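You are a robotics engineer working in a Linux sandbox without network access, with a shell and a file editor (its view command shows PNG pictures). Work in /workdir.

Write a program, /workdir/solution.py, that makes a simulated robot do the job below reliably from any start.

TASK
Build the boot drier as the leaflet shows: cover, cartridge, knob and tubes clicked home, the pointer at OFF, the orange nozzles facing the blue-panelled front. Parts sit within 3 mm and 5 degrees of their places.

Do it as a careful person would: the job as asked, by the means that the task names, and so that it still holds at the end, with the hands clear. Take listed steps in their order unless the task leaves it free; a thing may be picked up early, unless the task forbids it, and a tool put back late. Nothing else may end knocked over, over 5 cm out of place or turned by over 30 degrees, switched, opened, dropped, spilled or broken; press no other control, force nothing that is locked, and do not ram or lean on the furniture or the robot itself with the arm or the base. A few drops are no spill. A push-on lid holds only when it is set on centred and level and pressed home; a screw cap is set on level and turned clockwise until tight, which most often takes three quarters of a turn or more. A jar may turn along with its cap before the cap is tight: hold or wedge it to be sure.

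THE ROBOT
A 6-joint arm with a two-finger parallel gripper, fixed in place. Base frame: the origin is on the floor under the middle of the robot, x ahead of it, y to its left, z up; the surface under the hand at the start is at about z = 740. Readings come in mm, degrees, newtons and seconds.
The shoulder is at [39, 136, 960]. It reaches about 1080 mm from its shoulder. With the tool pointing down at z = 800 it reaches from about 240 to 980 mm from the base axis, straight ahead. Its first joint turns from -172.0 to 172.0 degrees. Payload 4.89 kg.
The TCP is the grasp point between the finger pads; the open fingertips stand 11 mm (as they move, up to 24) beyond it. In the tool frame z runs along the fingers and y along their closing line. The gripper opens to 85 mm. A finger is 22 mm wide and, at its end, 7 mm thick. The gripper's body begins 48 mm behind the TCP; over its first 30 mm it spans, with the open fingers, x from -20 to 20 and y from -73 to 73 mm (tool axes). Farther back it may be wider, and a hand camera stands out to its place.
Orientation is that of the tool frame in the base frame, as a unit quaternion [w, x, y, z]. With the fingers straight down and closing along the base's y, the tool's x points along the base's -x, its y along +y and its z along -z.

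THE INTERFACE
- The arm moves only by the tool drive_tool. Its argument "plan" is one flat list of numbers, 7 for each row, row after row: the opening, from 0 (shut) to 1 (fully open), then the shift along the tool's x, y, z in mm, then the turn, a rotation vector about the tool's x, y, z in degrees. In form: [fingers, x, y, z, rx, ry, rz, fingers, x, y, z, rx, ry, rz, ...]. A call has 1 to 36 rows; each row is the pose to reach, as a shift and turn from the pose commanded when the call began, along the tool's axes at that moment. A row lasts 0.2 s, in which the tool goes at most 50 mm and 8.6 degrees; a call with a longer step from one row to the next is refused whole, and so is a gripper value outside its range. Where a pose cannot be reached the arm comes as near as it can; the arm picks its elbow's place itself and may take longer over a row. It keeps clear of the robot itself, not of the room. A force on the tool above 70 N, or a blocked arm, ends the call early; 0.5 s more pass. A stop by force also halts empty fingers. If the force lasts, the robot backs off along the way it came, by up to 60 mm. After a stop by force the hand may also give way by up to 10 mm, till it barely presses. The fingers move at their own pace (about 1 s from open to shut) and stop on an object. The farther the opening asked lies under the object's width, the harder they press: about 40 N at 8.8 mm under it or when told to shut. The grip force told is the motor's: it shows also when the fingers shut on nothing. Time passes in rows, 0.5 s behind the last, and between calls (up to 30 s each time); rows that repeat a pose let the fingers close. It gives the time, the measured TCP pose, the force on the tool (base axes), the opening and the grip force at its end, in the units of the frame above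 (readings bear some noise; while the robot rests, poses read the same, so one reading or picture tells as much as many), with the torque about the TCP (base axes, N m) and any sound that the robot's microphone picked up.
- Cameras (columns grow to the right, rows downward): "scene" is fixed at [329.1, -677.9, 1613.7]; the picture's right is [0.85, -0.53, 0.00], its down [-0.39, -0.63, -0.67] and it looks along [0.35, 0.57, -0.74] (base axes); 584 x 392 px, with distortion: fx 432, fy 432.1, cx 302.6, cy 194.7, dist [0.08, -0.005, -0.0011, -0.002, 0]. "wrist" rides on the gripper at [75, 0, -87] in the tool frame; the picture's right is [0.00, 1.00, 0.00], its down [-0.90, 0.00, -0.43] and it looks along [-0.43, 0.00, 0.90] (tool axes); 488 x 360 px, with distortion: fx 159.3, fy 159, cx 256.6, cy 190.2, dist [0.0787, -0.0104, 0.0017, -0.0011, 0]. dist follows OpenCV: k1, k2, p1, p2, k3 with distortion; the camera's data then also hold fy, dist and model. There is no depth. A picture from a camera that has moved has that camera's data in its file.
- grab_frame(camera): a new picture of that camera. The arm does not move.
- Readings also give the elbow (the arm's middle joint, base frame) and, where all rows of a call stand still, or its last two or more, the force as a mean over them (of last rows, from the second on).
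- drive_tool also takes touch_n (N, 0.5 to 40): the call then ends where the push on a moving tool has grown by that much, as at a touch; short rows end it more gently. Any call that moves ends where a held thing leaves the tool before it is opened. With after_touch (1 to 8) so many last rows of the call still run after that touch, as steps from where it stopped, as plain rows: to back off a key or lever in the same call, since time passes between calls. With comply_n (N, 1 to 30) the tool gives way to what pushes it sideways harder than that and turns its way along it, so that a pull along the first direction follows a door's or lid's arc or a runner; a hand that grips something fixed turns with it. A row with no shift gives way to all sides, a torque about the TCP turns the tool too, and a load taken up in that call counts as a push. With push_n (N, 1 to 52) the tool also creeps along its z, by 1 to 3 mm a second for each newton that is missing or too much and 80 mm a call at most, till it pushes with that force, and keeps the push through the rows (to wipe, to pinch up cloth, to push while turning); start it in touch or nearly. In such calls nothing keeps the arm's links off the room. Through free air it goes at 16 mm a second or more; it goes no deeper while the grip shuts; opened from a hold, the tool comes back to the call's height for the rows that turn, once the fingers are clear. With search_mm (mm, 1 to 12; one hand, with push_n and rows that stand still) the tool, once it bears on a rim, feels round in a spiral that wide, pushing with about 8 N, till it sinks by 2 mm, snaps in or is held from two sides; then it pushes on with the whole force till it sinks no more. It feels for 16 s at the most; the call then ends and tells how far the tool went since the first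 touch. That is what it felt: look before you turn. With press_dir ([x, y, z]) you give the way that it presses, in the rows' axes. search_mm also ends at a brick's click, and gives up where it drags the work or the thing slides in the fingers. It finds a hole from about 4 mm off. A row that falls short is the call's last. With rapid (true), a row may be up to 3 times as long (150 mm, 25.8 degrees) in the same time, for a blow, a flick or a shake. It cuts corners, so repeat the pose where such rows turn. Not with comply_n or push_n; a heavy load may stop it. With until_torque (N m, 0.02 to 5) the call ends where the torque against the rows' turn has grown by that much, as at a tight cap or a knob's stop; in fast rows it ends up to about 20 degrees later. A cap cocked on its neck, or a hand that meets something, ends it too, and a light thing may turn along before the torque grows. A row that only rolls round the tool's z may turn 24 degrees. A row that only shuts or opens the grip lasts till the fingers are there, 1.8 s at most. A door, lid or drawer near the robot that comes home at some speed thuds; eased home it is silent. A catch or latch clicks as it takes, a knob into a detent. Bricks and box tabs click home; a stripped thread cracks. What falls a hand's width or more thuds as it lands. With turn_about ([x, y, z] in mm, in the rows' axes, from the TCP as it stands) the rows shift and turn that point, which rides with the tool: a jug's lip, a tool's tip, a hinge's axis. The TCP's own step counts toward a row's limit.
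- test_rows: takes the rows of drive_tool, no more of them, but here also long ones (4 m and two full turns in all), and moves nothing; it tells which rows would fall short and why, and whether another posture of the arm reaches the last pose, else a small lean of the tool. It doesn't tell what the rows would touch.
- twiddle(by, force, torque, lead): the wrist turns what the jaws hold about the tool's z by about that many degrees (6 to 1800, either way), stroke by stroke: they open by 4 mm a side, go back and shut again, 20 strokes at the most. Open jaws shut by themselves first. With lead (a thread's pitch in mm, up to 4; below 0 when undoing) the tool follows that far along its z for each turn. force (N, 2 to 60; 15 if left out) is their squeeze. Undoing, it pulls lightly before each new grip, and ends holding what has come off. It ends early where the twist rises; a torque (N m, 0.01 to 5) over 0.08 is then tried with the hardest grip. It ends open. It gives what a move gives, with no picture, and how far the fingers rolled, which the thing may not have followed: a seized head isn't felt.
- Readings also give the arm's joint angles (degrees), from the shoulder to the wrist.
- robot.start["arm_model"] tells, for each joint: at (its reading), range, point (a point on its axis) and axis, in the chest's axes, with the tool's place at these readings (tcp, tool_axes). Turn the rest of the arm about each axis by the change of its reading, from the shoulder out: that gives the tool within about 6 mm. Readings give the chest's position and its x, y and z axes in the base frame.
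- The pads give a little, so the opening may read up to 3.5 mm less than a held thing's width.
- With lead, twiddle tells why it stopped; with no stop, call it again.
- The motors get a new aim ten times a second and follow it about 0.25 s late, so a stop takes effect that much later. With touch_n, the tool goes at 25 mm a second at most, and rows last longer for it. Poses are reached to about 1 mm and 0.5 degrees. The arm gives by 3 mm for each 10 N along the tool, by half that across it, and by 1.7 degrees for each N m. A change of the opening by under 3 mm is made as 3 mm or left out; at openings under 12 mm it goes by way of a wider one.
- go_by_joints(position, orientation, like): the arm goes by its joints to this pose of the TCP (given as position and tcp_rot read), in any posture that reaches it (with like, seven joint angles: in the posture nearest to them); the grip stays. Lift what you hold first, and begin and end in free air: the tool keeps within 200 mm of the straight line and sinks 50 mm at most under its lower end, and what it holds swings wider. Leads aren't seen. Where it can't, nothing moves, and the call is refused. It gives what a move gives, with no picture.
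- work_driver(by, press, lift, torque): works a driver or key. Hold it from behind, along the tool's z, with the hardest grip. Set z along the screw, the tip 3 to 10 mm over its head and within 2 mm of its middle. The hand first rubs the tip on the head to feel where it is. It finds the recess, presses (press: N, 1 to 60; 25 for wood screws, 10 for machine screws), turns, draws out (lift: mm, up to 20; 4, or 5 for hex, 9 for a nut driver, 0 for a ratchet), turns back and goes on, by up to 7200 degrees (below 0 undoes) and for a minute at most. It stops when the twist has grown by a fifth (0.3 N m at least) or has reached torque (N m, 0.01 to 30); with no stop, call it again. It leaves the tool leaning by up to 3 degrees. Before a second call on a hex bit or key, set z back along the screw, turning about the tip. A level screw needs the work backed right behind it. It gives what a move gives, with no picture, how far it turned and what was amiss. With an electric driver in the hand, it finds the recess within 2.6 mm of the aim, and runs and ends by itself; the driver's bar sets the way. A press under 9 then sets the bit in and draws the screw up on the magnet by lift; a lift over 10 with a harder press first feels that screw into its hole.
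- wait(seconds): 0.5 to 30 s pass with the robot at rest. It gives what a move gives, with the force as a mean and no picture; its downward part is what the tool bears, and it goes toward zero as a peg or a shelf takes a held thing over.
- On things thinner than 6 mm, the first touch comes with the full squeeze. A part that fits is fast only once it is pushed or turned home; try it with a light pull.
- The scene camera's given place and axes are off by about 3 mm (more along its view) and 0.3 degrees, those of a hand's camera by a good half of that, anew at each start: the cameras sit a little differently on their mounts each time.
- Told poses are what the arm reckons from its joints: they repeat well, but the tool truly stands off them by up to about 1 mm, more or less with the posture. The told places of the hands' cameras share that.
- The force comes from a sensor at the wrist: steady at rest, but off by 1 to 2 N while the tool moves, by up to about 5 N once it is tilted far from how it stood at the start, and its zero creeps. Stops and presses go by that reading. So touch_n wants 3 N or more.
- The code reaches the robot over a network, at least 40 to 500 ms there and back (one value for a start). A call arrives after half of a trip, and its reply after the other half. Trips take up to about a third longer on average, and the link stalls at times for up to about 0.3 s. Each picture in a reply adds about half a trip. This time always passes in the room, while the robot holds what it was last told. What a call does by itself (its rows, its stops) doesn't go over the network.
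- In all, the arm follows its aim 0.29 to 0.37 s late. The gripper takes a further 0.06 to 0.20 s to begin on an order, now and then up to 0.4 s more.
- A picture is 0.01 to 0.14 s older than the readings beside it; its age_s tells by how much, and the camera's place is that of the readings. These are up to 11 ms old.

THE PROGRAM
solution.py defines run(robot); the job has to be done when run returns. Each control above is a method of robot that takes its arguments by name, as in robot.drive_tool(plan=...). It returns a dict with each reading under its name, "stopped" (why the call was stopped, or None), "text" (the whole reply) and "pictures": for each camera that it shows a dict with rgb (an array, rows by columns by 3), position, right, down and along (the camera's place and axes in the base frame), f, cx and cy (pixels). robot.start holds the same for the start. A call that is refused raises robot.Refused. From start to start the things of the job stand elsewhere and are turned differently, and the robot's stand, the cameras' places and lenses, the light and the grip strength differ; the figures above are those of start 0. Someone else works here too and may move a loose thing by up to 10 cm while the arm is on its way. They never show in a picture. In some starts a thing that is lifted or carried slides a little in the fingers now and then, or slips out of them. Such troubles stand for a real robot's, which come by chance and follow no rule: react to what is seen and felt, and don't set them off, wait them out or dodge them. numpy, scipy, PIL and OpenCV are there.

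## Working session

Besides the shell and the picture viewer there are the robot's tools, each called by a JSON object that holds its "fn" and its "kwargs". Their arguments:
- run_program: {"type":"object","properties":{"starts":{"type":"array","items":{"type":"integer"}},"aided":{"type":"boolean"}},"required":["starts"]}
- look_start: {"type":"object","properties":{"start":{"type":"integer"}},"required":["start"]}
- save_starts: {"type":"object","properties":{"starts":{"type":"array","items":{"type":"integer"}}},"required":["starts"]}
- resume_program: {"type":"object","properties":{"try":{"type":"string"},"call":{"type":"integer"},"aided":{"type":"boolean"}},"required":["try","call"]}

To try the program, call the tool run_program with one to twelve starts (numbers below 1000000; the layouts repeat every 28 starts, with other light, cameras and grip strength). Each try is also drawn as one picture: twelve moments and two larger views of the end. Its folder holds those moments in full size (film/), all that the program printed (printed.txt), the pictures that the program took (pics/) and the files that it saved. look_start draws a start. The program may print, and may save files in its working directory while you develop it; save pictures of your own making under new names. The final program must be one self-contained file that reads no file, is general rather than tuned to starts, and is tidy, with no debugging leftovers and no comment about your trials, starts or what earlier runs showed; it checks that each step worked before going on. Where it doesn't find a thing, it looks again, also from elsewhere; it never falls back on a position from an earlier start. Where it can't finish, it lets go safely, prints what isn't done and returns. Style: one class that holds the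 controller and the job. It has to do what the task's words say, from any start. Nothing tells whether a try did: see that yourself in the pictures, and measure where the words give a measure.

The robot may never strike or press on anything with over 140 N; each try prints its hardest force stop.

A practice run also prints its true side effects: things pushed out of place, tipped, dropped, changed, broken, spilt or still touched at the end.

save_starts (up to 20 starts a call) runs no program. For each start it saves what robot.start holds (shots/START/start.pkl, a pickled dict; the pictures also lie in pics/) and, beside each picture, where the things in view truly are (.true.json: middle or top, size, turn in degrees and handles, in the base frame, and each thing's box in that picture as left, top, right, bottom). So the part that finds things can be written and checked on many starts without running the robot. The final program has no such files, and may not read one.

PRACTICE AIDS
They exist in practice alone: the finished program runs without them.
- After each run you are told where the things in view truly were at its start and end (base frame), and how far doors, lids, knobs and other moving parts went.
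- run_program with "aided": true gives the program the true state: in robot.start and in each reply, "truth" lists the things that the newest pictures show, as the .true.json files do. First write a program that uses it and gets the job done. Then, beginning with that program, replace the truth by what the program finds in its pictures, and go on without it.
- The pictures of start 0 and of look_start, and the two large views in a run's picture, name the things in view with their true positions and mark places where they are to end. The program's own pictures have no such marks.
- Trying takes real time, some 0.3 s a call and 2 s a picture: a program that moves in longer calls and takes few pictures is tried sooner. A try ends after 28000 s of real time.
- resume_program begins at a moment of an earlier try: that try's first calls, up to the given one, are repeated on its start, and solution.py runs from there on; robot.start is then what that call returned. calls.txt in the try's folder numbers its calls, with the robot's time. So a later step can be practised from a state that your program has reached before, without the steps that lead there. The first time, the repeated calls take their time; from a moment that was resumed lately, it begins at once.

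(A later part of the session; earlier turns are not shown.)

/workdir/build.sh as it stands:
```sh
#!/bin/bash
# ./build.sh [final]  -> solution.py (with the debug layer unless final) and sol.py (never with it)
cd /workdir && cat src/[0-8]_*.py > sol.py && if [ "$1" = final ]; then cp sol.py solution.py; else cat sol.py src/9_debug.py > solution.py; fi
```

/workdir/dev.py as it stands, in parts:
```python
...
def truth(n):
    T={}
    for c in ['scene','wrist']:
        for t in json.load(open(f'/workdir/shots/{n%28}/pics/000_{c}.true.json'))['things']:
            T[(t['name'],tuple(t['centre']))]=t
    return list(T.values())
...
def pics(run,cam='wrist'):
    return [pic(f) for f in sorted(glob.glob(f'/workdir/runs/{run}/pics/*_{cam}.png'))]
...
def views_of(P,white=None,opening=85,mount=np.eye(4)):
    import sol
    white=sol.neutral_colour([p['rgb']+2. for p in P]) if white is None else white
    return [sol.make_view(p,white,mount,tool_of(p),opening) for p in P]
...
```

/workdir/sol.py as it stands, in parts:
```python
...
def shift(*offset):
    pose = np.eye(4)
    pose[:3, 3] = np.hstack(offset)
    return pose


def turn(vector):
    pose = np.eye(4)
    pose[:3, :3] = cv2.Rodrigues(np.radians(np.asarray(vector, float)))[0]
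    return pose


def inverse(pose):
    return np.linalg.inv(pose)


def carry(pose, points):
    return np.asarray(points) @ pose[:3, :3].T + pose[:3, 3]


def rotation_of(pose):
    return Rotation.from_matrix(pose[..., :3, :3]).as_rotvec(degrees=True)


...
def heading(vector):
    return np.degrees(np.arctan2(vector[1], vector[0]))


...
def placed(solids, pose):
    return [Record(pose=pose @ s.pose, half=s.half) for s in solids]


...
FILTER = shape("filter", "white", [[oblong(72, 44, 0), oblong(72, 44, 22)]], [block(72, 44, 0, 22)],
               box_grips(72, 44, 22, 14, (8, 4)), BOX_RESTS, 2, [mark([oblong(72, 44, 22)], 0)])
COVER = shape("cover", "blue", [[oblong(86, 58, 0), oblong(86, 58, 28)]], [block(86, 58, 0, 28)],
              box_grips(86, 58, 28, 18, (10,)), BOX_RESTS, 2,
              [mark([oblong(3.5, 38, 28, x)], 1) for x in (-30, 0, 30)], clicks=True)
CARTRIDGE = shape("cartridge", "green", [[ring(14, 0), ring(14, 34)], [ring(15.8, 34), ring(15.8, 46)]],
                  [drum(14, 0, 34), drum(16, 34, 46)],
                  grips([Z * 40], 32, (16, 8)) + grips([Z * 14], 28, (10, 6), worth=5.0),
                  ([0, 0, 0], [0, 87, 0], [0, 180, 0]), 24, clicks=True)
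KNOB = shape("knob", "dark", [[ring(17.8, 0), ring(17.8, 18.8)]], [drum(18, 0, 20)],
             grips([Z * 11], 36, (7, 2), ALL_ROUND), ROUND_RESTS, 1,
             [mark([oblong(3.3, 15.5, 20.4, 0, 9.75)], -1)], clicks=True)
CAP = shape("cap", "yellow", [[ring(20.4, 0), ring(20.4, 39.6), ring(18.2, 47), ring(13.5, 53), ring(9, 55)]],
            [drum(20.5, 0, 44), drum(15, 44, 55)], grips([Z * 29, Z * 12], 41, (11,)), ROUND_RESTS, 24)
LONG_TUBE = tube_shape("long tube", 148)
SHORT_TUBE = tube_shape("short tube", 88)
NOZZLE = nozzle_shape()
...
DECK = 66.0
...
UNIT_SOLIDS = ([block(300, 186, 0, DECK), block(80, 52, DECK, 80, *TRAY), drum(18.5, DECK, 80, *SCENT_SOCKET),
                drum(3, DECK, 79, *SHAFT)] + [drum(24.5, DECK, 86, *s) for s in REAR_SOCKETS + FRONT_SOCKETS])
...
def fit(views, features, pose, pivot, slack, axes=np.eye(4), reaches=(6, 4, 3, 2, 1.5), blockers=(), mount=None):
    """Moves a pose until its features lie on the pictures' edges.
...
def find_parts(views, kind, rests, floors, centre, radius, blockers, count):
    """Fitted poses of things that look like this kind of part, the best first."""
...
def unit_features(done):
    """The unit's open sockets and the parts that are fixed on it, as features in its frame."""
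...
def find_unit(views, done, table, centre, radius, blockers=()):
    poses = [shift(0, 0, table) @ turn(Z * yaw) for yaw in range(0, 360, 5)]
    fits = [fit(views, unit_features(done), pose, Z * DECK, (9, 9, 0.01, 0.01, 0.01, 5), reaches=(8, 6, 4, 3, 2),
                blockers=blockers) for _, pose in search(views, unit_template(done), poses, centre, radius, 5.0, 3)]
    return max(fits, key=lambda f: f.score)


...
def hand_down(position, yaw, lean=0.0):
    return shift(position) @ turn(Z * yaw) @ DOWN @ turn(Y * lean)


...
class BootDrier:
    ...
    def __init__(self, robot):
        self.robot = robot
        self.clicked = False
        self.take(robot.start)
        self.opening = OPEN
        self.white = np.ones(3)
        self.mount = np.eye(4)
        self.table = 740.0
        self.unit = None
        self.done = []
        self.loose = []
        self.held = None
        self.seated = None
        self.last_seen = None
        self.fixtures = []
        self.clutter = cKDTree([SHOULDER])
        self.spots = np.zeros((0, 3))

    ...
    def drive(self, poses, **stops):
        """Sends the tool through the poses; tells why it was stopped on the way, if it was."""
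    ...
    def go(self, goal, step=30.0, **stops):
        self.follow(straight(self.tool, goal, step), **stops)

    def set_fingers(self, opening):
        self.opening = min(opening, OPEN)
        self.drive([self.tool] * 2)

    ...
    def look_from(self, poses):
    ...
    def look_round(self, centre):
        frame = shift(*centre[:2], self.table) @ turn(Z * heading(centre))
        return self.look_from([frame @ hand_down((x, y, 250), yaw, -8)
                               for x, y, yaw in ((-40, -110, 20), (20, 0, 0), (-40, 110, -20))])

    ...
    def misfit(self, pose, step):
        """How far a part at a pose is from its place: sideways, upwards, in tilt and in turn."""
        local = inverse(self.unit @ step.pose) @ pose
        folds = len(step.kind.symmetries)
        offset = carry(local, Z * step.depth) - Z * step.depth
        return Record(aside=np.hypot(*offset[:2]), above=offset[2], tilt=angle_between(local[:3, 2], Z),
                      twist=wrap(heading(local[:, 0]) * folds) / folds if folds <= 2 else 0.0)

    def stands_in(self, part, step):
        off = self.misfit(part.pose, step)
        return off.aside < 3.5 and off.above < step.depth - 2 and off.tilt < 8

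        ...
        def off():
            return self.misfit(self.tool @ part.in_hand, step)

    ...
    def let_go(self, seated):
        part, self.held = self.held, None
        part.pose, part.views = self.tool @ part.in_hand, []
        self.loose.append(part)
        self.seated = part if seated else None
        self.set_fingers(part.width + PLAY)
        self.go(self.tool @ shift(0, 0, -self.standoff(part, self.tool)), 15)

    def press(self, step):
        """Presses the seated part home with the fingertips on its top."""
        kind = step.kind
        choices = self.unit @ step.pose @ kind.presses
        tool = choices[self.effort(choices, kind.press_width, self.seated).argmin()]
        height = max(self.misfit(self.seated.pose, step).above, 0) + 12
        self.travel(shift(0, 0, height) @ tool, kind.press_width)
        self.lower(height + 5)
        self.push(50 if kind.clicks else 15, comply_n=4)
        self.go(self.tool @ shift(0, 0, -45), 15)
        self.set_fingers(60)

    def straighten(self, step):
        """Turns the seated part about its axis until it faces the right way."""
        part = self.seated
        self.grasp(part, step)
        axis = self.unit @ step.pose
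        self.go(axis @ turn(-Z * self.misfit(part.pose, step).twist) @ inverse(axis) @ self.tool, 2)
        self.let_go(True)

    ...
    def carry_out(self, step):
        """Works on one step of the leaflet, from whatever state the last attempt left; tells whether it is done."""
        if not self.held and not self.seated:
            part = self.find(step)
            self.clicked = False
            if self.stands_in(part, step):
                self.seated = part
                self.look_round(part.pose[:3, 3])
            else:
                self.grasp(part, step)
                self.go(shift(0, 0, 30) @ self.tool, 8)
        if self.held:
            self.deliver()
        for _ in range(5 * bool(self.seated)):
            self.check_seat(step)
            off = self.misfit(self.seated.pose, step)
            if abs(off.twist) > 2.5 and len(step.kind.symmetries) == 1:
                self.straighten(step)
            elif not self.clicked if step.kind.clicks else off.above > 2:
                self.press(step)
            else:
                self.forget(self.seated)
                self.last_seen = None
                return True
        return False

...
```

```bash
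cd /workdir && python3 - <<'EOF'
p='src/4_job.py'; s=open(p).read()
s=s.replace('''        self.go(axis @ turn(-Z * self.misfit(part.pose, step).twist) @ inverse(axis) @ self.tool, 2)
        self.let_go(True)''','''        twist = self.misfit(part.pose, step).twist
        self.drive([axis @ turn(-Z * twist * share) @ inverse(axis) @ self.tool
                    for share in np.linspace(0, 1, int(abs(twist) / 2) + 2)[1:]])
        self.let_go(True)''')
s=s.replace('''            self.clicked = False
            if self.stands_in(part, step):
                self.seated = part
                self.look_round(part.pose[:3, 3])''','''            self.clicked, self.presses = False, 0
            if self.stands_in(part, step):
                self.seated = part
                self.look_from([shift(0, 0, step.kind.height + 70) @ hand_down(part.pose[:3, 3], heading(part.pose[:3, 3]))])''')
s=s.replace('''            elif not self.clicked if step.kind.clicks else off.above > 2:
                self.press(step)''','''            elif not self.clicked and (off.above > 2 or step.kind.clicks and self.presses < 2):
                self.press(step)''')
s=s.replace('''        self.go(self.tool @ shift(0, 0, -45), 15)
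        self.set_fingers(60)''','''        self.presses += 1
        self.go(self.tool @ shift(0, 0, -45), 15)
        self.set_fingers(60)''')
s=s.replace('''        self.seated = None
        self.last_seen''','''        self.seated = None
        self.presses = 0
        self.last_seen''')
open(p,'w').write(s)
EOF
./build.sh && cat > t6.py <<'EOF'
import time,sys
from sol import *; from dev import *; from mont import mont
K={k.name:k for k in (FILTER,COVER,CARTRIDGE,KNOB,CAP,LONG_TUBE,SHORT_TUBE,NOZZLE)}
for n in map(int,sys.argv[1:]):
    T=truth(n); P=pics(f'010_start{n}')
    V=views_of(P[1:12])
    u=find_unit(V[:8],[],740,(550,0),520)
    tu=[x for x in T if x['name']=='blower unit'][0]
    u=fit(V,unit_features([]),u.pose,Z*DECK,(5,5,3,.01,.01,3),mount=np.eye(4),reaches=(4,3,2,1.5,1.5),blockers=())
    print(n,'cal',np.round(u.pose[:3,3]-[*tu['centre'][:2],740],2),round(u.score,2),np.round(u.mount[:3,3],2),np.round(rotation_of(u.mount),2))
    B=placed(UNIT_SOLIDS,u.pose); s=''
    for name,k in K.items():
        F=find_parts(V[:8],k,k.rests[:2] if k is CARTRIDGE else k.rests[:1],u.pose[2,3]+np.array([0,8]),u.pose[:2,3],620,B,4)
        tt=[x for x in T if NAMES.get(x['name'])==name]
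        s+=' '+name[:5]
        for f in F[:2 if name in('long tube','short tube','cap','nozzle') else 1]:
            c=carry(f.pose,k.middle); d=min([c-x['centre'] for x in tt] or [999],key=np.linalg.norm)
            s+=f' {f.score:.2f}({np.hypot(*d[:2]):.1f},{d[2]:.1f})'
    print(s)
EOF
(python3 t6.py 0 3 12 14 & python3 t6.py 20 22 23 26 > tmp/b.txt; wait; cat tmp/b.txt)
```

```text
0 cal [ 0.95  0.13 -0.5 ] 0.82 [ 0.1   0.29 -2.76] [-0.14  0.21  0.04]
 filte 0.86(0.6,-0.5) cover 0.84(0.8,-0.5) cartr 0.71(1.0,-0.3) knob 0.78(0.6,-1.2) cap 0.79(1.2,-0.0) 0.81(0.5,-0.0) long  0.75(0.6,-0.5) 0.71(0.8,-0.5) short 0.74(0.1,-0.5) 0.71(0.5,-0.5) nozzl 0.70(0.4,-0.3) 0.64(0.8,-0.3)
3 cal [ 0.51 -0.06  0.35] 0.83 [-0.32  0.78 -2.82] [ 0.11  0.02 -0.11]
 filte 0.83(1.2,0.2) cover 0.86(1.2,0.2) cartr 0.73(1.4,0.5) knob 0.78(1.7,-0.3) cap 0.82(1.0,0.8) 0.77(1.7,0.8) long  0.75(1.2,0.3) 0.75(1.5,0.4) short 0.75(1.3,0.3) 0.75(1.4,0.4) nozzl 0.79(1.3,0.5) 0.59(0.8,0.5)
12 cal [-0.13 -1.15  0.13] 0.84 [-1.59  0.39 -1.78] [0.17 0.05 0.23]
 filte 0.83(1.3,0.1) cover 0.83(2.0,0.2) cartr 0.73(2.0,0.3) knob 0.78(1.1,-0.5) cap 0.87(1.9,0.6) 0.72(0.7,0.6) long  0.77(1.8,0.1) 0.78(1.5,0.1) short 0.76(1.3,0.1) 0.72(1.8,0.1) nozzl 0.71(1.2,0.3) 0.69(1.6,0.3)
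14 cal [-0.93 -0.88  0.43] 0.8 [-0.04  2.8   3.16] [ 0.01  0.24 -0.1 ]
 filte 0.69(2.2,0.4) cover 0.87(1.1,0.4) cartr 0.62(1.2,0.4) knob 0.71(1.0,-0.3) cap 0.77(1.6,0.9) 0.69(2.0,0.9) long  0.63(1.4,0.4) 0.69(1.3,0.4) short 0.65(1.8,0.4) 0.65(1.3,0.4) nozzl 0.71(1.5,0.7) 0.65(1.6,0.6)
20 cal [-1.12 -1.1   0.44] 0.91 [0.91 0.26 2.5 ] [0.04 0.14 0.01]
 filte 0.82(2.5,0.4) cover 0.91(1.0,0.5) cartr 0.82(1.7,0.6) knob 0.87(1.1,-0.2) cap 0.84(1.2,0.9) 0.86(2.0,0.9) long  0.79(1.7,0.4) 0.76(1.1,0.5) short 0.74(0.9,0.5) 0.71(1.4,0.4) nozzl 0.81(1.4,0.6) 0.72(1.5,0.6)
22 cal [-0.17 -0.05  0.08] 0.76 [-0.42  0.84 -0.42] [-0.03  0.07 -0.03]
 filte 0.82(0.3,0.0) cover 0.69(0.6,0.1) cartr 0.57(0.3,0.3) knob 0.71(0.4,-0.6) cap 0.72(0.1,0.6) 0.69(0.7,0.5) long  0.65(0.1,0.1) 0.63(1.4,0.1) short 0.66(1.0,0.1) 0.62(0.9,0.1) nozzl 0.51(6.7,0.3) 0.47(6.4,0.3)
23 cal [0.14 1.39 0.26] 0.79 [ 0.07  4.14 -1.56] [-0.04  0.21 -0.02]
 filte 0.65(3.5,-2.4) cover 0.82(2.1,0.3) cartr 0.59(3.2,0.2) knob 0.73(2.3,-2.7) cap 0.76(2.7,0.7) 0.76(2.5,0.7) long  0.65(3.8,0.2) 0.66(2.4,0.3) short 0.65(4.2,0.2) 0.65(2.6,0.3) nozzl 0.70(4.2,0.4) 0.61(1.4,0.9)
26 cal [ 1.32 -0.9   1.34] 0.75 [ 2.26  1.37 -0.07] [0.14 0.07 0.08]
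 filte 0.82(0.6,0.3) cover 0.78(0.1,1.4) cartr 0.57(1.2,1.3) knob 0.70(1.0,0.7) cap 0.73(0.7,1.8) 0.71(0.7,1.8) long  0.62(1.2,1.4) 0.57(1.1,1.3) short 0.56(0.5,1.4) 0.57(0.4,1.3) nozzl 0.66(0.3,1.5) 0.58(0.9,1.5)
```

{"fn": "run_program", "kwargs": {"starts": [18,0,1,3,22], "aided": true}}

```text
start 18: the program ran to its end; ended at 934 s after 379 calls; force stops 0; side effects: none; picture: runs/014_start18/film.png
truly, at the start (base frame, mm): blower unit middle [566.0, -250.0, 783.0], turned -90.0 degrees; orange boot nozzle middle [585.0, 37.0, 788.0], turned -91.0 degrees; orange boot nozzle middle [633.0, -539.0, 788.0], turned -90.0 degrees; yellow glove cap middle [703.0, -264.0, 767.0], turned 103.0 degrees; yellow glove cap middle [380.0, -510.0, 767.0], turned 143.0 degrees; air filter middle [400.0, -234.0, 751.0], turned 140.0 degrees; long tube middle [677.0, 35.0, 822.0], turned -91.0 degrees; long tube middle [725.0, -539.0, 822.0], turned -90.0 degrees; short tube middle [676.0, -39.0, 792.0], turned -91.0 degrees; short tube middle [725.0, -465.0, 792.0], turned -90.0 degrees; blue filter cover middle [478.0, -9.0, 762.0], turned 58.0 degrees; green scent cartridge middle [570.0, -465.0, 771.0], turned -90.0 degrees; timer knob middle [509.0, -484.0, 758.0], turned 166.0 degrees; cover board middle [562.0, 0.0, 752.0], turned -91.0 degrees; blue side brush middle [550.0, 171.0, 773.0], turned -90.0 degrees; side brush board middle [550.0, 215.0, 755.0], turned -90.0 degrees
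truly, at the end (base frame, mm): blower unit middle [566.0, -250.0, 783.0], turned -90.0 degrees; orange boot nozzle middle [585.0, 37.0, 788.0], turned -91.0 degrees; orange boot nozzle middle [633.0, -539.0, 788.0], turned -90.0 degrees; yellow glove cap middle [697.0, -262.0, 767.0], turned 101.0 degrees; yellow glove cap middle [380.0, -510.0, 767.0], turned 143.0 degrees; air filter middle [610.0, -250.0, 817.0], turned 90.0 degrees; long tube middle [617.0, -145.0, 880.0], turned -117.0 degrees; long tube middle [713.0, -315.0, 792.0], turned -68.0 degrees; short tube middle [676.0, -39.0, 792.0], turned -91.0 degrees; short tube middle [725.0, -465.0, 792.0], turned -90.0 degrees; blue filter cover middle [610.0, -250.0, 820.0], turned 90.0 degrees; green scent cartridge middle [520.0, -214.0, 829.0], turned -91.0 degrees; timer knob middle [520.0, -286.0, 816.0], turned -89.0 degrees; blue side brush middle [550.0, 171.0, 773.0], turned -90.0 degrees; blue side brush middle [550.0, 259.0, 773.0], turned -90.0 degrees; side brush board middle [550.0, 215.0, 755.0], turned -90.0 degrees
long tube: the long tube does not stand in its seat
long tube: no long tube is to be seen
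long tube: no long tube is to be seen
long tube: no long tube is to be seen
long tube: no long tube is to be seen
long tube: no long tube is to be seen
long tube: no long tube is to be seen
long tube: no long tube is to be seen
long tube: no long tube is to be seen
long tube: no long tube is to be seen
long tube: no long tube is to be seen
long tube: no long tube is to be seen
Stopping: the long tube could not be fitted
Not done: long tube, nozzle, nozzle, short tube, short tube, cap, cap

start 0: the program ran to its end; ended at 812 s after 352 calls; force stops 0; side effects: none; picture: runs/014_start0/film.png
truly, at the start (base frame, mm): blower unit middle [553.0, -160.0, 783.0], turned 178.0 degrees; orange boot nozzle middle [646.0, 159.0, 788.0], turned -80.0 degrees; orange boot nozzle middle [737.0, -482.0, 788.0], turned -91.0 degrees; yellow glove cap middle [807.0, -101.0, 767.0], turned -11.0 degrees; yellow glove cap middle [459.0, -324.0, 767.0], turned -93.0 degrees; air filter middle [758.0, -397.0, 759.0], turned 55.0 degrees; long tube middle [737.0, 175.0, 822.0], turned -80.0 degrees; long tube middle [829.0, -484.0, 822.0], turned -91.0 degrees; short tube middle [750.0, 103.0, 792.0], turned -80.0 degrees; short tube middle [831.0, -410.0, 792.0], turned -91.0 degrees; blue filter cover middle [539.0, 106.0, 762.0], turned -53.0 degrees; green scent cartridge middle [663.0, -412.0, 763.0], turned -136.0 degrees; timer knob middle [606.0, -405.0, 758.0], turned -91.0 degrees; blue side brush middle [650.0, 271.0, 773.0], turned -90.0 degrees; cover board middle [630.0, 118.0, 752.0], turned -80.0 degrees; blue side brush middle [650.0, 359.0, 773.0], turned -90.0 degrees
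truly, at the end (base frame, mm): blower unit middle [550.0, -163.0, 783.0], turned 178.0 degrees; orange boot nozzle middle [445.0, -193.0, 976.0], turned 177.0 degrees; orange boot nozzle middle [654.0, -202.0, 976.0], turned 178.0 degrees; yellow glove cap middle [664.0, -118.0, 904.0], turned 172.0 degrees; yellow glove cap middle [440.0, -108.0, 904.0], turned 173.0 degrees; air filter middle [548.0, -208.0, 817.0], turned -2.0 degrees; long tube middle [443.0, -210.0, 880.0], turned -124.0 degrees; long tube middle [653.0, -219.0, 880.0], turned -78.0 degrees; short tube middle [664.0, -117.0, 850.0], turned -110.0 degrees; short tube middle [440.0, -108.0, 850.0], turned -122.0 degrees; blue filter cover middle [548.0, -208.0, 820.0], turned -2.0 degrees; green scent cartridge middle [588.0, -119.0, 829.0], turned -164.0 degrees; timer knob middle [516.0, -116.0, 816.0], turned 177.0 degrees
cap: the blower unit was not where it had been
cap: the blower unit was not where it had been
cap: the blower unit was not where it had been
The boot drier is built.

start 1: the program ran to its end; ended at 856 s after 350 calls; force stops 1, the hardest at 91 N; side effects: none; picture: runs/014_start1/film.png
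truly, at the start (base frame, mm): blower unit middle [516.0, -500.0, 783.0], turned -134.0 degrees; orange boot nozzle middle [741.0, -326.0, 788.0], turned -135.0 degrees; orange boot nozzle middle [349.0, -758.0, 788.0], turned -135.0 degrees; yellow glove cap middle [376.0, -364.0, 767.0], turned -41.0 degrees; yellow glove cap middle [196.0, -462.0, 767.0], turned 72.0 degrees; air filter middle [296.0, -812.0, 751.0], turned 111.0 degrees; long tube middle [806.0, -391.0, 822.0], turned -135.0 degrees; long tube middle [414.0, -823.0, 822.0], turned -135.0 degrees; short tube middle [753.0, -444.0, 792.0], turned -135.0 degrees; short tube middle [467.0, -771.0, 792.0], turned -135.0 degrees; blue filter cover middle [628.0, -265.0, 762.0], turned -135.0 degrees; green scent cartridge middle [354.0, -676.0, 763.0], turned 33.0 degrees; timer knob middle [307.0, -612.0, 758.0], turned -135.0 degrees
truly, at the end (base frame, mm): blower unit middle [429.0, -657.0, 783.0], turned 170.0 degrees; orange boot nozzle middle [540.0, -724.0, 976.0], turned 94.0 degrees; orange boot nozzle middle [534.0, -119.0, 780.0], turned -143.0 degrees; yellow glove cap middle [376.0, -364.0, 767.0], turned -41.0 degrees; yellow glove cap middle [196.0, -462.0, 767.0], turned 72.0 degrees; air filter middle [421.0, -700.0, 817.0], turned -10.0 degrees; long tube middle [523.0, -725.0, 880.0], turned 155.0 degrees; long tube middle [316.0, -689.0, 880.0], turned -177.0 degrees; short tube middle [752.0, -444.0, 792.0], turned -135.0 degrees; short tube middle [362.0, -864.0, 792.0], turned -134.0 degrees; blue filter cover middle [421.0, -700.0, 820.0], turned 170.0 degrees; green scent cartridge middle [472.0, -618.0, 829.0], turned 4.0 degrees; timer knob middle [401.0, -606.0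, 816.0], turned 172.0 degrees
cartridge: a move was cut short (stopped in row 9: the force on the tool changed by as much as was asked; the commanded pose now lies on the row's line, as far along as the tool got)
knob: the knob slipped out of the fingers
knob: there is no room to take the knob
nozzle: the nozzle is not where it was
nozzle: the nozzle does not stand in its seat
nozzle: a move was cut short (stopped in row 12: the force on the tool passed its limit at 91 N (the readings are from after the stop); the commanded pose is now the measured one)
nozzle: the nozzle is not where it was
nozzle: the blower unit was not where it had been
nozzle: the blower unit was not where it had been
nozzle: a move was cut short (stopped in row 1: the force on the tool changed by as much as was asked; the commanded pose now lies on the row's line, as far along as the tool got)
nozzle: a move was cut short (stopped in row 2: the force on the tool changed by as much as was asked; the commanded pose now lies on the row's line, as far along as the tool got)
nozzle: a move was cut short (stopped in row 2: the force on the tool changed by as much as was asked; the commanded pose now lies on the row's line, as far along as the tool got)
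nozzle: a move was cut short (stopped in row 2: the force on the tool changed by as much as was asked; the commanded pose now lies on the row's line, as far along as the tool got)
nozzle: a move was cut short (stopped in row 2: the force on the tool changed by as much as was asked; the commanded pose now lies on the row's line, as far along as the tool got)
nozzle: a move was cut short (stopped in row 2: the force on the tool changed by as much as was asked; the commanded pose now lies on the row's line, as far along as the tool got)
Stopping: the nozzle could not be fitted
Not done: nozzle, nozzle, short tube, short tube, cap, cap

start 3: the program ran to its end; ended at 521 s after 222 calls; force stops 0; side effects: none; picture: runs/014_start3/film.png
truly, at the start (base frame, mm): blower unit middle [644.0, -303.0, 783.0], turned -90.0 degrees; orange boot nozzle middle [696.0, 19.0, 788.0], turned -85.0 degrees; orange boot nozzle middle [733.0, -589.0, 788.0], turned -90.0 degrees; yellow glove cap middle [484.0, -325.0, 767.0], turned -166.0 degrees; yellow glove cap middle [791.0, -316.0, 767.0], turned -43.0 degrees; air filter middle [428.0, -494.0, 751.0], turned -134.0 degrees; long tube middle [788.0, 26.0, 822.0], turned -85.0 degrees; long tube middle [825.0, -589.0, 822.0], turned -90.0 degrees; short tube middle [794.0, -47.0, 792.0], turned -85.0 degrees; short tube middle [825.0, -515.0, 792.0], turned -90.0 degrees; blue filter cover middle [592.0, -44.0, 762.0], turned 160.0 degrees; green scent cartridge middle [662.0, -530.0, 763.0], turned 79.0 degrees; timer knob middle [600.0, -515.0, 758.0], turned -90.0 degrees; blue side brush middle [650.0, 121.0, 773.0], turned -90.0 degrees; blue side brush middle [650.0, 209.0, 773.0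], turned -90.0 degrees; side brush board middle [650.0, 165.0, 755.0], turned -90.0 degrees
truly, at the end (base frame, mm): blower unit middle [644.0, -303.0, 783.0], turned -90.0 degrees; orange boot nozzle middle [696.0, 19.0, 788.0], turned -85.0 degrees; orange boot nozzle middle [733.0, -589.0, 788.0], turned -90.0 degrees; yellow glove cap middle [484.0, -325.0, 767.0], turned -166.0 degrees; yellow glove cap middle [791.0, -316.0, 767.0], turned -43.0 degrees; air filter middle [689.0, -303.0, 817.0], turned -90.0 degrees; long tube middle [788.0, 26.0, 822.0], turned -85.0 degrees; long tube middle [825.0, -589.0, 822.0], turned -90.0 degrees; short tube middle [794.0, -47.0, 792.0], turned -85.0 degrees; short tube middle [825.0, -515.0, 792.0], turned -90.0 degrees; blue filter cover middle [688.0, -304.0, 820.0], turned 89.0 degrees; green scent cartridge middle [660.0, -529.0, 763.0], turned 152.0 degrees; timer knob middle [600.0, -515.0, 758.0], turned -90.0 degrees
cartridge: a move was cut short (stopped in row 10: the force on the tool changed by as much as was asked; the commanded pose now lies on the row's line, as far along as the tool got)
cartridge: a move was cut short (stopped in row 9: the force on the tool changed by as much as was asked; the commanded pose now lies on the row's line, as far along as the tool got)
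cartridge: a move was cut short (stopped in row 9: the force on the tool changed by as much as was asked; the commanded pose now lies on the row's line, as far along as the tool got)
cartridge: a move was cut short (stopped in row 10: the force on the tool changed by as much as was asked; the commanded pose now lies on the row's line, as far along as the tool got)
cartridge: a move was cut short (stopped in row 9: the force on the tool changed by as much as was asked; the commanded pose now lies on the row's line, as far along as the tool got)
cartridge: a move was cut short (stopped in row 9: the force on the tool changed by as much as was asked; the commanded pose now lies on the row's line, as far along as the tool got)
cartridge: a move was cut short (stopped in row 9: the force on the tool changed by as much as was asked; the commanded pose now lies on the row's line, as far along as the tool got)
cartridge: a move was cut short (stopped in row 9: the force on the tool changed by as much as was asked; the commanded pose now lies on the row's line, as far along as the tool got)
cartridge: a move was cut short (stopped in row 10: the force on the tool changed by as much as was asked; the commanded pose now lies on the row's line, as far along as the tool got)
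cartridge: a move was cut short (stopped in row 10: the force on the tool changed by as much as was asked; the commanded pose now lies on the row's line, as far along as the tool got)
cartridge: a move was cut short (stopped in row 9: the force on the tool changed by as much as was asked; the commanded pose now lies on the row's line, as far along as the tool got)
cartridge: a move was cut short (stopped in row 9: the force on the tool changed by as much as was asked; the commanded pose now lies on the row's line, as far along as the tool got)
Stopping: the cartridge could not be fitted
Not done: cartridge, knob, long tube, long tube, nozzle, nozzle, short tube, short tube, cap, cap

start 22: the program ran to its end; ended at 477 s after 194 calls; force stops 0; side effects: none; picture: runs/014_start22/film.png
truly, at the start (base frame, mm): blower unit middle [526.0, 525.0, 783.0], turned -41.0 degrees; orange boot nozzle middle [307.0, 770.0, 788.0], turned -44.0 degrees; orange boot nozzle middle [758.0, 349.0, 788.0], turned -45.0 degrees; yellow glove cap middle [260.0, 515.0, 767.0], turned 31.0 degrees; yellow glove cap middle [618.0, 640.0, 767.0], turned 123.0 degrees; air filter middle [623.0, 144.0, 751.0], turned 14.0 degrees; long tube middle [372.0, 836.0, 822.0], turned -44.0 degrees; long tube middle [823.0, 414.0, 822.0], turned -45.0 degrees; short tube middle [425.0, 784.0, 792.0], turned -44.0 degrees; short tube middle [771.0, 467.0, 792.0], turned -45.0 degrees; blue filter cover middle [254.0, 667.0, 762.0], turned 175.0 degrees; green scent cartridge middle [651.0, 347.0, 763.0], turned 172.0 degrees; timer knob middle [612.0, 308.0, 758.0], turned -45.0 degrees; cover board middle [318.0, 728.0, 752.0], turned -44.0 degrees
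truly, at the end (base frame, mm): blower unit middle [526.0, 525.0, 783.0], turned -41.0 degrees; orange boot nozzle middle [307.0, 770.0, 788.0], turned -44.0 degrees; orange boot nozzle middle [758.0, 349.0, 788.0], turned -45.0 degrees; yellow glove cap middle [260.0, 515.0, 767.0], turned 31.0 degrees; yellow glove cap middle [618.0, 640.0, 767.0], turned 123.0 degrees; air filter middle [554.0, 559.0, 817.0], turned 139.0 degrees; long tube middle [372.0, 836.0, 822.0], turned -44.0 degrees; long tube middle [823.0, 414.0, 822.0], turned -45.0 degrees; short tube middle [425.0, 784.0, 792.0], turned -44.0 degrees; short tube middle [771.0, 467.0, 792.0], turned -45.0 degrees; blue filter cover middle [554.0, 559.0, 820.0], turned 139.0 degrees; green scent cartridge middle [651.0, 344.0, 763.0], turned -115.0 degrees; timer knob middle [612.0, 308.0, 758.0], turned -45.0 degrees
cartridge: a move was cut short (stopped in row 10: the force on the tool changed by as much as was asked; the commanded pose now lies on the row's line, as far along as the tool got)
cartridge: the cartridge is not where it was
cartridge: the cartridge is not where it was
cartridge: the cartridge is not where it was
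cartridge: the cartridge is not where it was
cartridge: a move was cut short (stopped in row 9: the force on the tool changed by as much as was asked; the commanded pose now lies on the row's line, as far along as the tool got)
cartridge: the cartridge is not where it was
cartridge: the cartridge is not where it was
cartridge: a move was cut short (stopped in row 9: the force on the tool changed by as much as was asked; the commanded pose now lies on the row's line, as far along as the tool got)
cartridge: the cartridge is not where it was
cartridge: the cartridge is not where it was
cartridge: the cartridge is not where it was
Stopping: the cartridge could not be fitted
Not done: cartridge, knob, long tube, long tube, nozzle, nozzle, short tube, short tube, cap, cap
```

```bash
cd /workdir && cut -c1-210 runs/014_start0/log.txt | grep -v '^ *[0-9.]* c[0-9]* *stock' | sed 's/^ *//; s/, /,/g' | head -130
```

```text
42.8 c26 survey mount [0.3,0.6,-3.1] [-0.11,0.17,0.06] table 740.0 unit [553.8,-160.1] 178 fixtures 8 spots 1101
42.8 c26 STEP 0 filter
42.8 c26 plan filter tcp [-22.0,-0.0,29.7] w44 lean 0 effort 2 joints [-41.0,54.0,64.0,-0.0,0.0,-84.0] direct 0.9s
82.8 c30   inspect p12 filter [0.85,0.35,0.83,0.78,0.38,0.77,0.89] moved [1.4,0.4,-0.2] err [1.3,0.6,-0.2] yaw 0.2 tilt 0.1/0
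101.8 c38   held p13 [0.73,0.73,0.73,0.58,0.64,0.59] w 44.0 change [0.5,0.3,4.6] [0.2,2.5,0.4] err [1.2,-0.3,-3.3] yaw -0.4 tilt 2.5/0
101.8 c38   unit p13 [0.88] moved [0.3,-0.3,-0.4] 0.08 err [1.1,-0.4,-0.4] yaw 0.2 tilt 0.0/0
103.1 c40   held p14 [0.72,0.62,0.71,0.71,0.62,0.53] w 44.0 change [-0.1,-0.1,0.3] [0.1,-0.1,-0.4] err [0.3,0.4,-3.3] yaw -0.4 tilt 0.2/3
103.1 c40   unit p14 [0.89] moved [0.0,0.2,-0.1] -0.01 err [1.1,-0.1,-0.5] yaw 0.2 tilt 0.0/0
107.7 c42   lower aside 0.3 above 19.6 tilt 0.2 twist 0.4 lean 3 -> aside 0.8 above 1.3 tilt 0.2 twist 0.1 lean 3 [0.3,-0.7,1.4]
111.3 c45   unit p15 [0.92] moved [-0.2,0.0,-0.2] -0.03 err [0.9,-0.1,-0.7] yaw 0.2 tilt 0.0/0
111.3 c45   seat p15 [0.83,0.83] aside 0.2 above 0.4 tilt 0.3 twist 0.2  err [0.3,-0.2,-0.3] yaw -179.7 tilt 0.2/0
111.3 c45 STEP 1 cover
111.3 c45 plan cover tcp [0.0,-0.0,28.0] w58 lean 0 effort 4 joints [-4.0,23.0,125.0,0.0,-0.0,-49.0] direct 0.5s
125.0 c50   inspect p16 cover [0.85,0.4,0.84,0.83,0.4,0.81,0.88] moved [0.3,0.3,-0.2] err [0.2,-0.8,-0.2] yaw -179.6 tilt 0.0/0
145.8 c58   held p17 [0.7,0.38,0.71,0.7,0.37,0.33] w 58.1 change [0.1,-1.0,0.1] [0.3,0.3,0.3] err [1.1,-0.8,0.3] yaw 179.9 tilt 0.5/0
145.8 c58   unit p17 [0.87] moved [-0.1,0.1,0.6] -0.03 err [0.8,-0.0,-0.1] yaw 0.1 tilt 0.1/0
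150.5 c60   lower aside 0.3 above 20.3 tilt 0.1 twist 0.2 lean 0 -> aside 0.2 above 1.2 tilt 0.1 twist 0.2 lean 0 [0.1,-0.3,1.4]
152.4 c61    heard snap
153.5 c62   push 28 ['comply_n'] aside 0.1 above 0.1 tilt 0.2 twist 0.1 lean 0 [3.2,-1.7,3.1] w 58.1
157.5 c65   unit p18 [0.94] moved [-0.3,0.0,-0.1] 0.01 err [0.5,0.0,-0.2] yaw 0.1 tilt 0.1/0
157.5 c65   seat p18 [0.85] aside 0.2 above 0.0 tilt 0.6 twist 0.1 CLICKED err [0.2,-0.1,-0.1] yaw -179.7 tilt 0.6/0
157.5 c65 STEP 2 cartridge
157.5 c65 plan cartridge tcp [5.0,-0.0,46.4] w32 lean 49 effort 12 joints [-29.0,59.0,64.0,18.0,-46.0,66.0] direct 1.7s
170.7 c69   inspect p19 cartridge [0.57,0.43,0.57,0.47,0.44,0.45,0.52] moved [-1.0,2.2,-0.0] err [1.3,-0.8,0.2] yaw 73.0 tilt 87.0/87
192.5 c77   held p20 [0.79,0.27,0.3,0.85,0.18,0.76] w 31.1 change [-0.7,-0.2,4.4] [0.1,-6.8,-1.3] err [4.0,1.9,-2.7] yaw 13.1 tilt 6.9/2
192.5 c77   unit p20 [0.8] moved [0.8,0.3,-0.4] 0.22 err [1.3,0.3,-0.5] yaw 0.4 tilt 0.1/0
194.1 c79   held p21 [0.74,0.38,0.75,0.67,0.16,0.49] w 31.1 change [-0.5,-0.0,0.4] [-0.0,0.5,0.6] err [4.0,1.9,-2.7] yaw 12.7 tilt 0.6/7
194.1 c79   unit p21 [0.81] moved [-0.2,0.2,-0.0] -0.08 err [1.1,0.5,-0.5] yaw 0.3 tilt 0.1/0
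200.1 c83   lower aside 1.0 above 19.5 tilt 0.1 twist 0.0 lean 32 -> aside 0.9 above 11.4 tilt 0.4 twist 0.0 lean 32 [0.2,1.8,1.1]
205.8 c84    stopped stopped in row 6: it sank and bears again,or is held from two sides; the commanded pose i
206.9 c85   push 10 ['search_mm'] aside 4.8 above 4.3 tilt 1.1 twist 0.0 lean 32 [-0.7,-0.2,0.4] w 31.1
209.9 c87   push 28 ['comply_n'] aside 4.8 above 2.1 tilt 1.5 twist 0.0 lean 32 [6.0,1.0,4.1] w 31.1
213.9 c90   unit p22 [0.8] moved [-0.4,-0.2,0.3] -0.07 err [0.7,0.3,-0.3] yaw 0.2 tilt 0.1/0
213.9 c90   seat p22 [0.56,0.56] aside 0.2 above 3.5 tilt 0.3 twist 0.0  err [-0.7,-1.0,-1.7] yaw -19.0 tilt 0.4/4
222.8 c94   lower z 891.8 -> z 881.3 [0.1,0.2,1.3]
224.7 c95    heard snap
225.8 c96   push 50 ['comply_n'] z 875.7 [3.6,-2.4,6.9] w 0.0
229.6 c99   unit p23 [0.81] moved [-0.1,-0.3,0.1] -0.06 err [0.6,0.0,-0.2] yaw 0.2 tilt 0.1/0
229.6 c99   seat p23 [0.65] aside 0.5 above -0.2 tilt 0.5 twist 0.0 CLICKED err [-0.3,-0.6,-0.4] yaw -17.8 tilt 0.5/0
229.6 c99 STEP 3 knob
229.6 c99 plan knob tcp [0.0,-0.0,32.8] w36 lean 0 effort 0 joints [-48.0,40.0,92.0,-0.0,0.0,137.0] direct 1.4s
241.3 c103   inspect p24 knob [0.79,0.36,0.79,0.8,0.36,0.79,0.8] moved [0.7,-0.7,-0.2] err [0.9,-0.9,-0.8] yaw 1.0 tilt 0.0/0
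261.4 c111   held p25 [0.76,0.16,0.5,0.71,0.12,0.61] w 35.9 change [-1.7,-0.7,0.9] [0.9,-2.2,-4.8] err [1.3,-0.4,-1.6] yaw 6.2 tilt 2.6/0
261.4 c111   unit p25 [0.83] moved [0.2,0.1,0.1] 0.04 err [0.9,0.2,-0.1] yaw 0.2 tilt 0.1/0
263.0 c113   held p26 [0.83,0.82,0.84,0.77,0.11,0.68] w 35.9 change [-0.4,-0.0,0.2] [-0.1,0.2,0.7] err [0.4,-0.1,-2.2] yaw 5.5 tilt 0.6/3
263.0 c113   unit p26 [0.78] moved [-0.1,-0.1,0.0] -0.02 err [0.8,0.1,-0.1] yaw 0.2 tilt 0.1/0
267.7 c115   lower aside 0.3 above 20.1 tilt 0.1 twist -0.2 lean 2 -> aside 0.5 above 0.2 tilt 0.3 twist -0.1 lean 2 [0.6,-1.0,0.3]
270.7 c117   push 28 ['comply_n'] aside 0.5 above -0.2 tilt 0.4 twist -0.1 lean 2 [3.7,-2.1,0.3] w 35.9
274.3 c120   unit p27 [0.74] moved [0.1,-0.0,-0.0] -0.0 err [0.9,0.1,-0.1] yaw 0.2 tilt 0.1/0
274.3 c120   seat p27 [0.68,0.68] aside 0.1 above -1.0 tilt 0.1 twist -5.5  err [0.5,-0.8,-2.6] yaw 1.7 tilt 0.1/0
274.3 c120 plan knob tcp [0.0,-0.0,32.8] w36 lean 0 effort 1 joints [-30.0,13.0,126.0,0.0,0.0,23.0] direct 1.1s
276.8 c122   unit p28 [0.77] moved [-0.1,-0.1,0.0] -0.04 err [0.8,-0.1,-0.1] yaw 0.1 tilt 0.1/0
276.8 c122   seat p28 [0.71,0.71] aside 0.1 above -0.8 tilt 0.2 twist -5.9  err [0.4,-0.9,-2.5] yaw 1.2 tilt 0.1/0
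289.1 c129   unit p29 [0.75] moved [0.0,0.1,-0.2] 0.04 err [0.9,-0.0,-0.3] yaw 0.2 tilt 0.1/0
289.1 c129   seat p29 [0.71,0.71] aside 0.4 above 0.0 tilt 0.2 twist 1.4  err [0.5,-0.3,-1.8] yaw 2.6 tilt 0.2/0
295.3 c132   lower z 861.5 -> z 851.0 [0.1,-0.3,1.5]
297.2 c133    heard snap
298.3 c134   push 50 ['comply_n'] z 849.9 [1.5,-1.6,3.4] w 0.0
302.1 c137   unit p30 [0.74] moved [0.0,-0.3,-0.1] 0.0 err [0.9,-0.3,-0.3] yaw 0.2 tilt 0.1/0
302.1 c137   seat p30 [0.62] aside 0.4 above -0.1 tilt 0.1 twist 0.2 CLICKED err [0.1,-1.3,-1.0] yaw 1.4 tilt 0.1/0
302.1 c137 STEP 4 long tube
302.1 c137 plan long tube tcp [-2.1,0.6,131.3] w38 lean 10 effort 1 joints [-42.0,61.0,39.0,-9.0,4.0,26.0] direct 1.3s
309.1 c140   inspect p31 long tube [0.68,0.44,0.69,0.64,0.59,0.56,0.63] moved [1.2,-0.0,0.0] err [1.2,-0.2,0.0] yaw 91.2 tilt 0.0/0
328.8 c148   held p32 [0.53,0.53,0.24,0.59,0.12,0.46] w 36.6 change [1.6,-0.7,2.5] [0.2,-0.5,0.1] err [0.1,-0.3,0.1] yaw 90.1 tilt 0.2/0
328.8 c148   unit p32 [0.79] moved [-0.4,0.2,-0.3] 0.07 err [0.5,-0.1,-0.6] yaw 0.2 tilt 0.1/0
333.4 c150   lower aside 0.3 above 25.7 tilt 0.3 twist 0.0 lean 10 -> aside 0.2 above 2.4 tilt 0.3 twist 0.0 lean 10 [0.2,-0.7,0.5]
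336.5 c152   push 28 ['comply_n'] aside 0.5 above 2.2 tilt 0.5 twist 0.0 lean 10 [1.8,-1.6,3.8] w 36.6
340.5 c155   unit p33 [0.75] moved [-0.1,-0.2,-0.3] -0.03 err [0.4,-0.3,-0.9] yaw 0.2 tilt 0.1/0
340.5 c155   seat p33 [0.59,0.59] aside 0.2 above 1.8 tilt 0.3 twist 0.0  err [1.0,-0.6,-0.3] yaw -104.7 tilt 0.4/0
345.9 c158   lower z 991.2 -> z 979.2 [-0.3,-0.8,0.8]
348.6 c159    heard snap
350.0 c160    stopped stopped in row 2: the held thing left the tool; the commanded pose is now the measured one
352.7 c162   push 50 ['comply_n'] z 995.7 [0.2,-0.7,-0.9] w 22.6
356.1 c165   unit p34 [0.76] moved [-0.1,0.4,-0.1] -0.07 err [0.3,0.1,-1.0] yaw 0.1 tilt 0.1/0
356.1 c165   seat p34 [0.55] aside 0.3 above -0.0 tilt 0.4 twist 0.0 CLICKED err [-0.2,-0.4,-1.2] yaw -104.1 tilt 0.5/0
356.1 c165 STEP 5 long tube
356.1 c165 plan long tube tcp [-0.0,-0.0,131.5] w38 lean 0 effort 0 joints [3.0,35.0,84.0,0.0,-0.0,24.0] direct 2.3s
366.4 c168   inspect p35 long tube [0.65,0.47,0.65,0.56,0.59,0.43,0.53] moved [0.4,-0.0,-0.0] err [-0.3,-0.2,-0.0] yaw 92.6 tilt 0.1/0
387.4 c177   held p36 [0.44,0.33,0.23,0.41,0.1,0.19] w 37.4 change [0.0,-0.8,0.3] [-0.2,2.4,0.3] err [-3.6,-0.5,0.1] yaw 91.9 tilt 2.5/1
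387.4 c177   unit p36 [0.65] moved [0.4,-0.3,0.1] -0.03 err [0.7,-0.2,-0.9] yaw 0.1 tilt 0.1/0
388.8 c179   held p37 [0.47,0.44,0.27,0.53,0.13,0.22] w 37.4 change [-2.1,-0.1,2.2] [-0.8,-2.0,-0.7] err [1.2,-1.2,-2.1] yaw 92.6 tilt 1.9/3
388.8 c179   unit p37 [0.63] moved [-0.1,0.3,0.0] -0.0 err [0.6,0.1,-0.8] yaw 0.1 tilt 0.1/0
390.2 c181   held p38 [0.49,0.27,0.28,0.56,0.14,0.21] w 37.4 change [-0.7,-0.2,-0.1] [0.0,0.1,0.2] err [1.4,-1.4,-2.7] yaw 92.0 tilt 0.1/1
390.2 c181   unit p38 [0.62] moved [0.1,-0.1,0.1] 0.02 err [0.6,-0.0,-0.7] yaw 0.1 tilt 0.1/0
397.5 c185   lower aside 0.5 above 24.7 tilt 0.2 twist 0.0 lean 1 -> aside 0.3 above -0.4 tilt 0.2 twist 0.0 lean 1 [0.6,-1.2,1.0]
399.4 c186    heard snap
400.5 c187   push 28 ['comply_n'] aside 1.8 above -1.8 tilt 0.4 twist 0.0 lean 1 [5.1,-3.4,1.6] w 36.6
404.5 c190   unit p39 [0.67] moved [0.1,-0.2,0.2] -0.11 err [0.8,-0.3,-0.5] yaw 0.0 tilt 0.1/0
404.5 c190   seat p39 [0.56] aside 0.2 above 0.0 tilt 0.2 twist 0.0 CLICKED err [0.3,-0.8,-0.4] yaw -57.9 tilt 0.3/0
404.5 c190 STEP 6 nozzle
404.5 c190 plan nozzle tcp [-0.0,-0.0,45.1] w41 lean 0 effort 1 joints [-44.0,60.0,51.0,0.0,-0.0,42.0] direct 0.1s
414.9 c193   inspect p40 nozzle [0.68,0.4,0.63,0.42] moved [0.9,-0.6,-0.1] err [0.7,-0.8,0.1] yaw -1.7 tilt 0.0/0
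433.9 c201   held p41 [0.38,0.4,0.4,0.26,0.16,0.19] w 40.7 change [-0.4,0.0,1.7] [0.0,2.3,0.0] err [0.5,-0.6,-1.5] yaw -0.1 tilt 2.5/0
433.9 c201   unit p41 [0.66] moved [-0.5,-0.0,-0.1] -0.11 err [0.3,-0.3,-0.6] yaw -0.1 tilt 0.1/0
437.7 c203   lower aside 0.1 above 24.2 tilt 0.2 twist -0.0 lean 2 -> aside 0.9 above 14.9 tilt 0.4 twist -0.0 lean 2 [0.4,-0.3,-0.4]
457.1 c205   push 10 ['search_mm'] aside 4.0 above -0.7 tilt 0.2 twist -0.0 lean 2 [-1.1,-2.9,0.2] w 40.7
460.9 c208   unit p42 [0.71] moved [-2.4,-3.5,-0.2] -0.35 err [-0.1,0.2,-0.8] yaw -0.4 tilt 0.1/0
460.9 c208   seat p42 [0.52,0.52] aside 0.0 above -1.2 tilt 0.0 twist -0.2  err [0.6,-1.0,-1.9] yaw -0.6 tilt 0.1/0
460.9 c208 STEP 7 nozzle
460.9 c208 plan nozzle tcp [-0.0,-0.0,45.1] w41 lean 0 effort 1 joints [3.0,33.0,102.0,0.0,-0.0,8.0] direct 0.2s
476.3 c212   inspect p43 nozzle [0.65,0.41,0.6,0.52] moved [0.3,-0.3,0.0] err [-0.1,-1.3,0.2] yaw -0.5 tilt 0.0/0
494.2 c220   held p44 [0.37,0.39,0.38,0.24,0.16,0.19] w 40.7 change [-0.7,0.0,2.0] [0.0,1.9,-0.2] err [0.4,0.0,-0.1] yaw -1.0 tilt 1.9/0
494.2 c220   unit p44 [0.57] moved [0.4,-0.1,0.0] 0.07 err [0.3,0.1,-0.8] yaw -0.4 tilt 0.1/0
499.9 c224   lower aside 0.4 above 23.0 tilt 0.4 twist -0.3 lean 1 -> aside 0.4 above 16.5 tilt 0.4 twist -0.3 lean 1 [0.2,-0.4,-0.3]
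510.8 c225    stopped stopped in row 6: it sank and bears again,or is held from two sides; the commanded pose i
511.9 c226   push 10 ['search_mm'] aside 2.8 above 0.2 tilt 0.9 twist -1.0 lean 3 [-0.2,-2.5,-1.0] w 40.7
515.5 c229   unit p45 [0.59] moved [-0.4,0.9,0.0] 0.04 err [0.9,0.1,-0.8] yaw -0.3 tilt 0.1/0
515.5 c229   seat p45 [0.51,0.51] aside 0.1 above -1.0 tilt 0.1 twist -0.6  err [-0.1,-0.5,-1.4] yaw 0.1 tilt 0.1/0
515.5 c229 STEP 8 short tube
515.5 c229 plan short tube tcp [-2.1,3.7,70.8] w38 lean 20 effort 3 joints [3.0,38.0,96.0,-12.0,-16.0,-51.0] direct 2.0s
529.8 c232   inspect p46 short tube [0.68,0.41,0.65,0.55,0.5,0.44,0.64] moved [0.6,-0.6,0.9] err [0.3,0.4,0.9] yaw 91.9 tilt 0.2/0
548.7 c240   held p47 [0.65,0.58,0.4,0.65,0.17,0.57] w 38.1 change [-1.2,0.1,2.1] [-0.0,0.9,-0.6] err [0.4,-1.4,-1.3] yaw 92.2 tilt 1.1/0
548.7 c240   unit p47 [0.67] moved [-0.3,-0.3,0.4] -0.14 err [0.6,-0.3,-0.4] yaw -0.5 tilt 0.1/0
553.6 c242   lower aside 0.4 above 26.2 tilt 0.0 twist 0.0 lean 21 -> aside 0.6 above 1.0 tilt 0.0 twist 0.0 lean 21 [1.5,-0.9,1.2]
555.5 c243    heard snap
556.6 c244   push 28 ['comply_n'] aside 1.2 above -0.6 tilt 0.6 twist 0.0 lean 21 [5.1,-5.7,7.0] w 38.1
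560.6 c247   unit p48 [0.73] moved [0.2,0.2,0.2] 0.06 err [0.7,-0.0,-0.2] yaw -0.4 tilt 0.1/0
560.6 c247   seat p48 [0.64] aside 0.1 above 0.1 tilt 0.3 twist 0.0 CLICKED err [0.7,0.0,-0.3] yaw -71.3 tilt 0.4/0
560.6 c247 STEP 9 short tube
560.6 c247 plan short tube tcp [1.1,4.1,70.8] w38 lean 20 effort 3 joints [-32.0,61.0,49.0,-7.0,-19.0,-68.0] direct 1.3s
574.5 c251   inspect p49 short tube [0.64,0.4,0.64,0.54,0.52,0.47,0.54] moved [1.4,-1.6,-0.0] err [0.9,-0.1,-0.1] yaw 88.8 tilt 0.0/0
599.1 c259   held p50 [0.73,0.55,0.35,0.72,0.26,0.55] w 36.6 change [-0.3,0.9,1.4] [-0.3,0.1,-1.5] err [-0.8,-1.3,-0.8] yaw 90.2 tilt 0.1/0
599.1 c259   unit p50 [0.51] moved [-0.0,-0.5,0.4] 0.16 err [0.7,-0.5,0.1] yaw -0.2 tilt 0.1/0
606.2 c263   lower aside 0.3 above 25.2 tilt 0.4 twist 0.0 lean 20 -> aside 0.3 above 0.6 tilt 0.3 twist 0.0 lean 20 [1.0,0.1,1.0]
608.1 c264    heard snap
609.2 c265   push 28 ['comply_n'] aside 1.1 above -0.9 tilt 0.4 twist 0.0 lean 21 [2.0,-4.9,0.4] w 36.6
613.2 c268   unit p51 [0.45] moved [-0.4,1.2,0.6] 0.4 err [0.3,0.7,0.7] yaw 0.2 tilt 0.1/0
613.2 c268   seat p51 [0.54] aside 0.2 above -0.3 tilt 0.7 twist 0.0 CLICKED err [-0.4,-0.6,0.5] yaw -59.5 tilt 0.8/0
613.2 c268 STEP 10 cap
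613.2 c268 plan cap tcp [2.1,-3.6,40.4] w41 lean 20 effort 7 joints [-22.0,56.0,58.0,17.0,10.0,150.0] direct 0.8s
```

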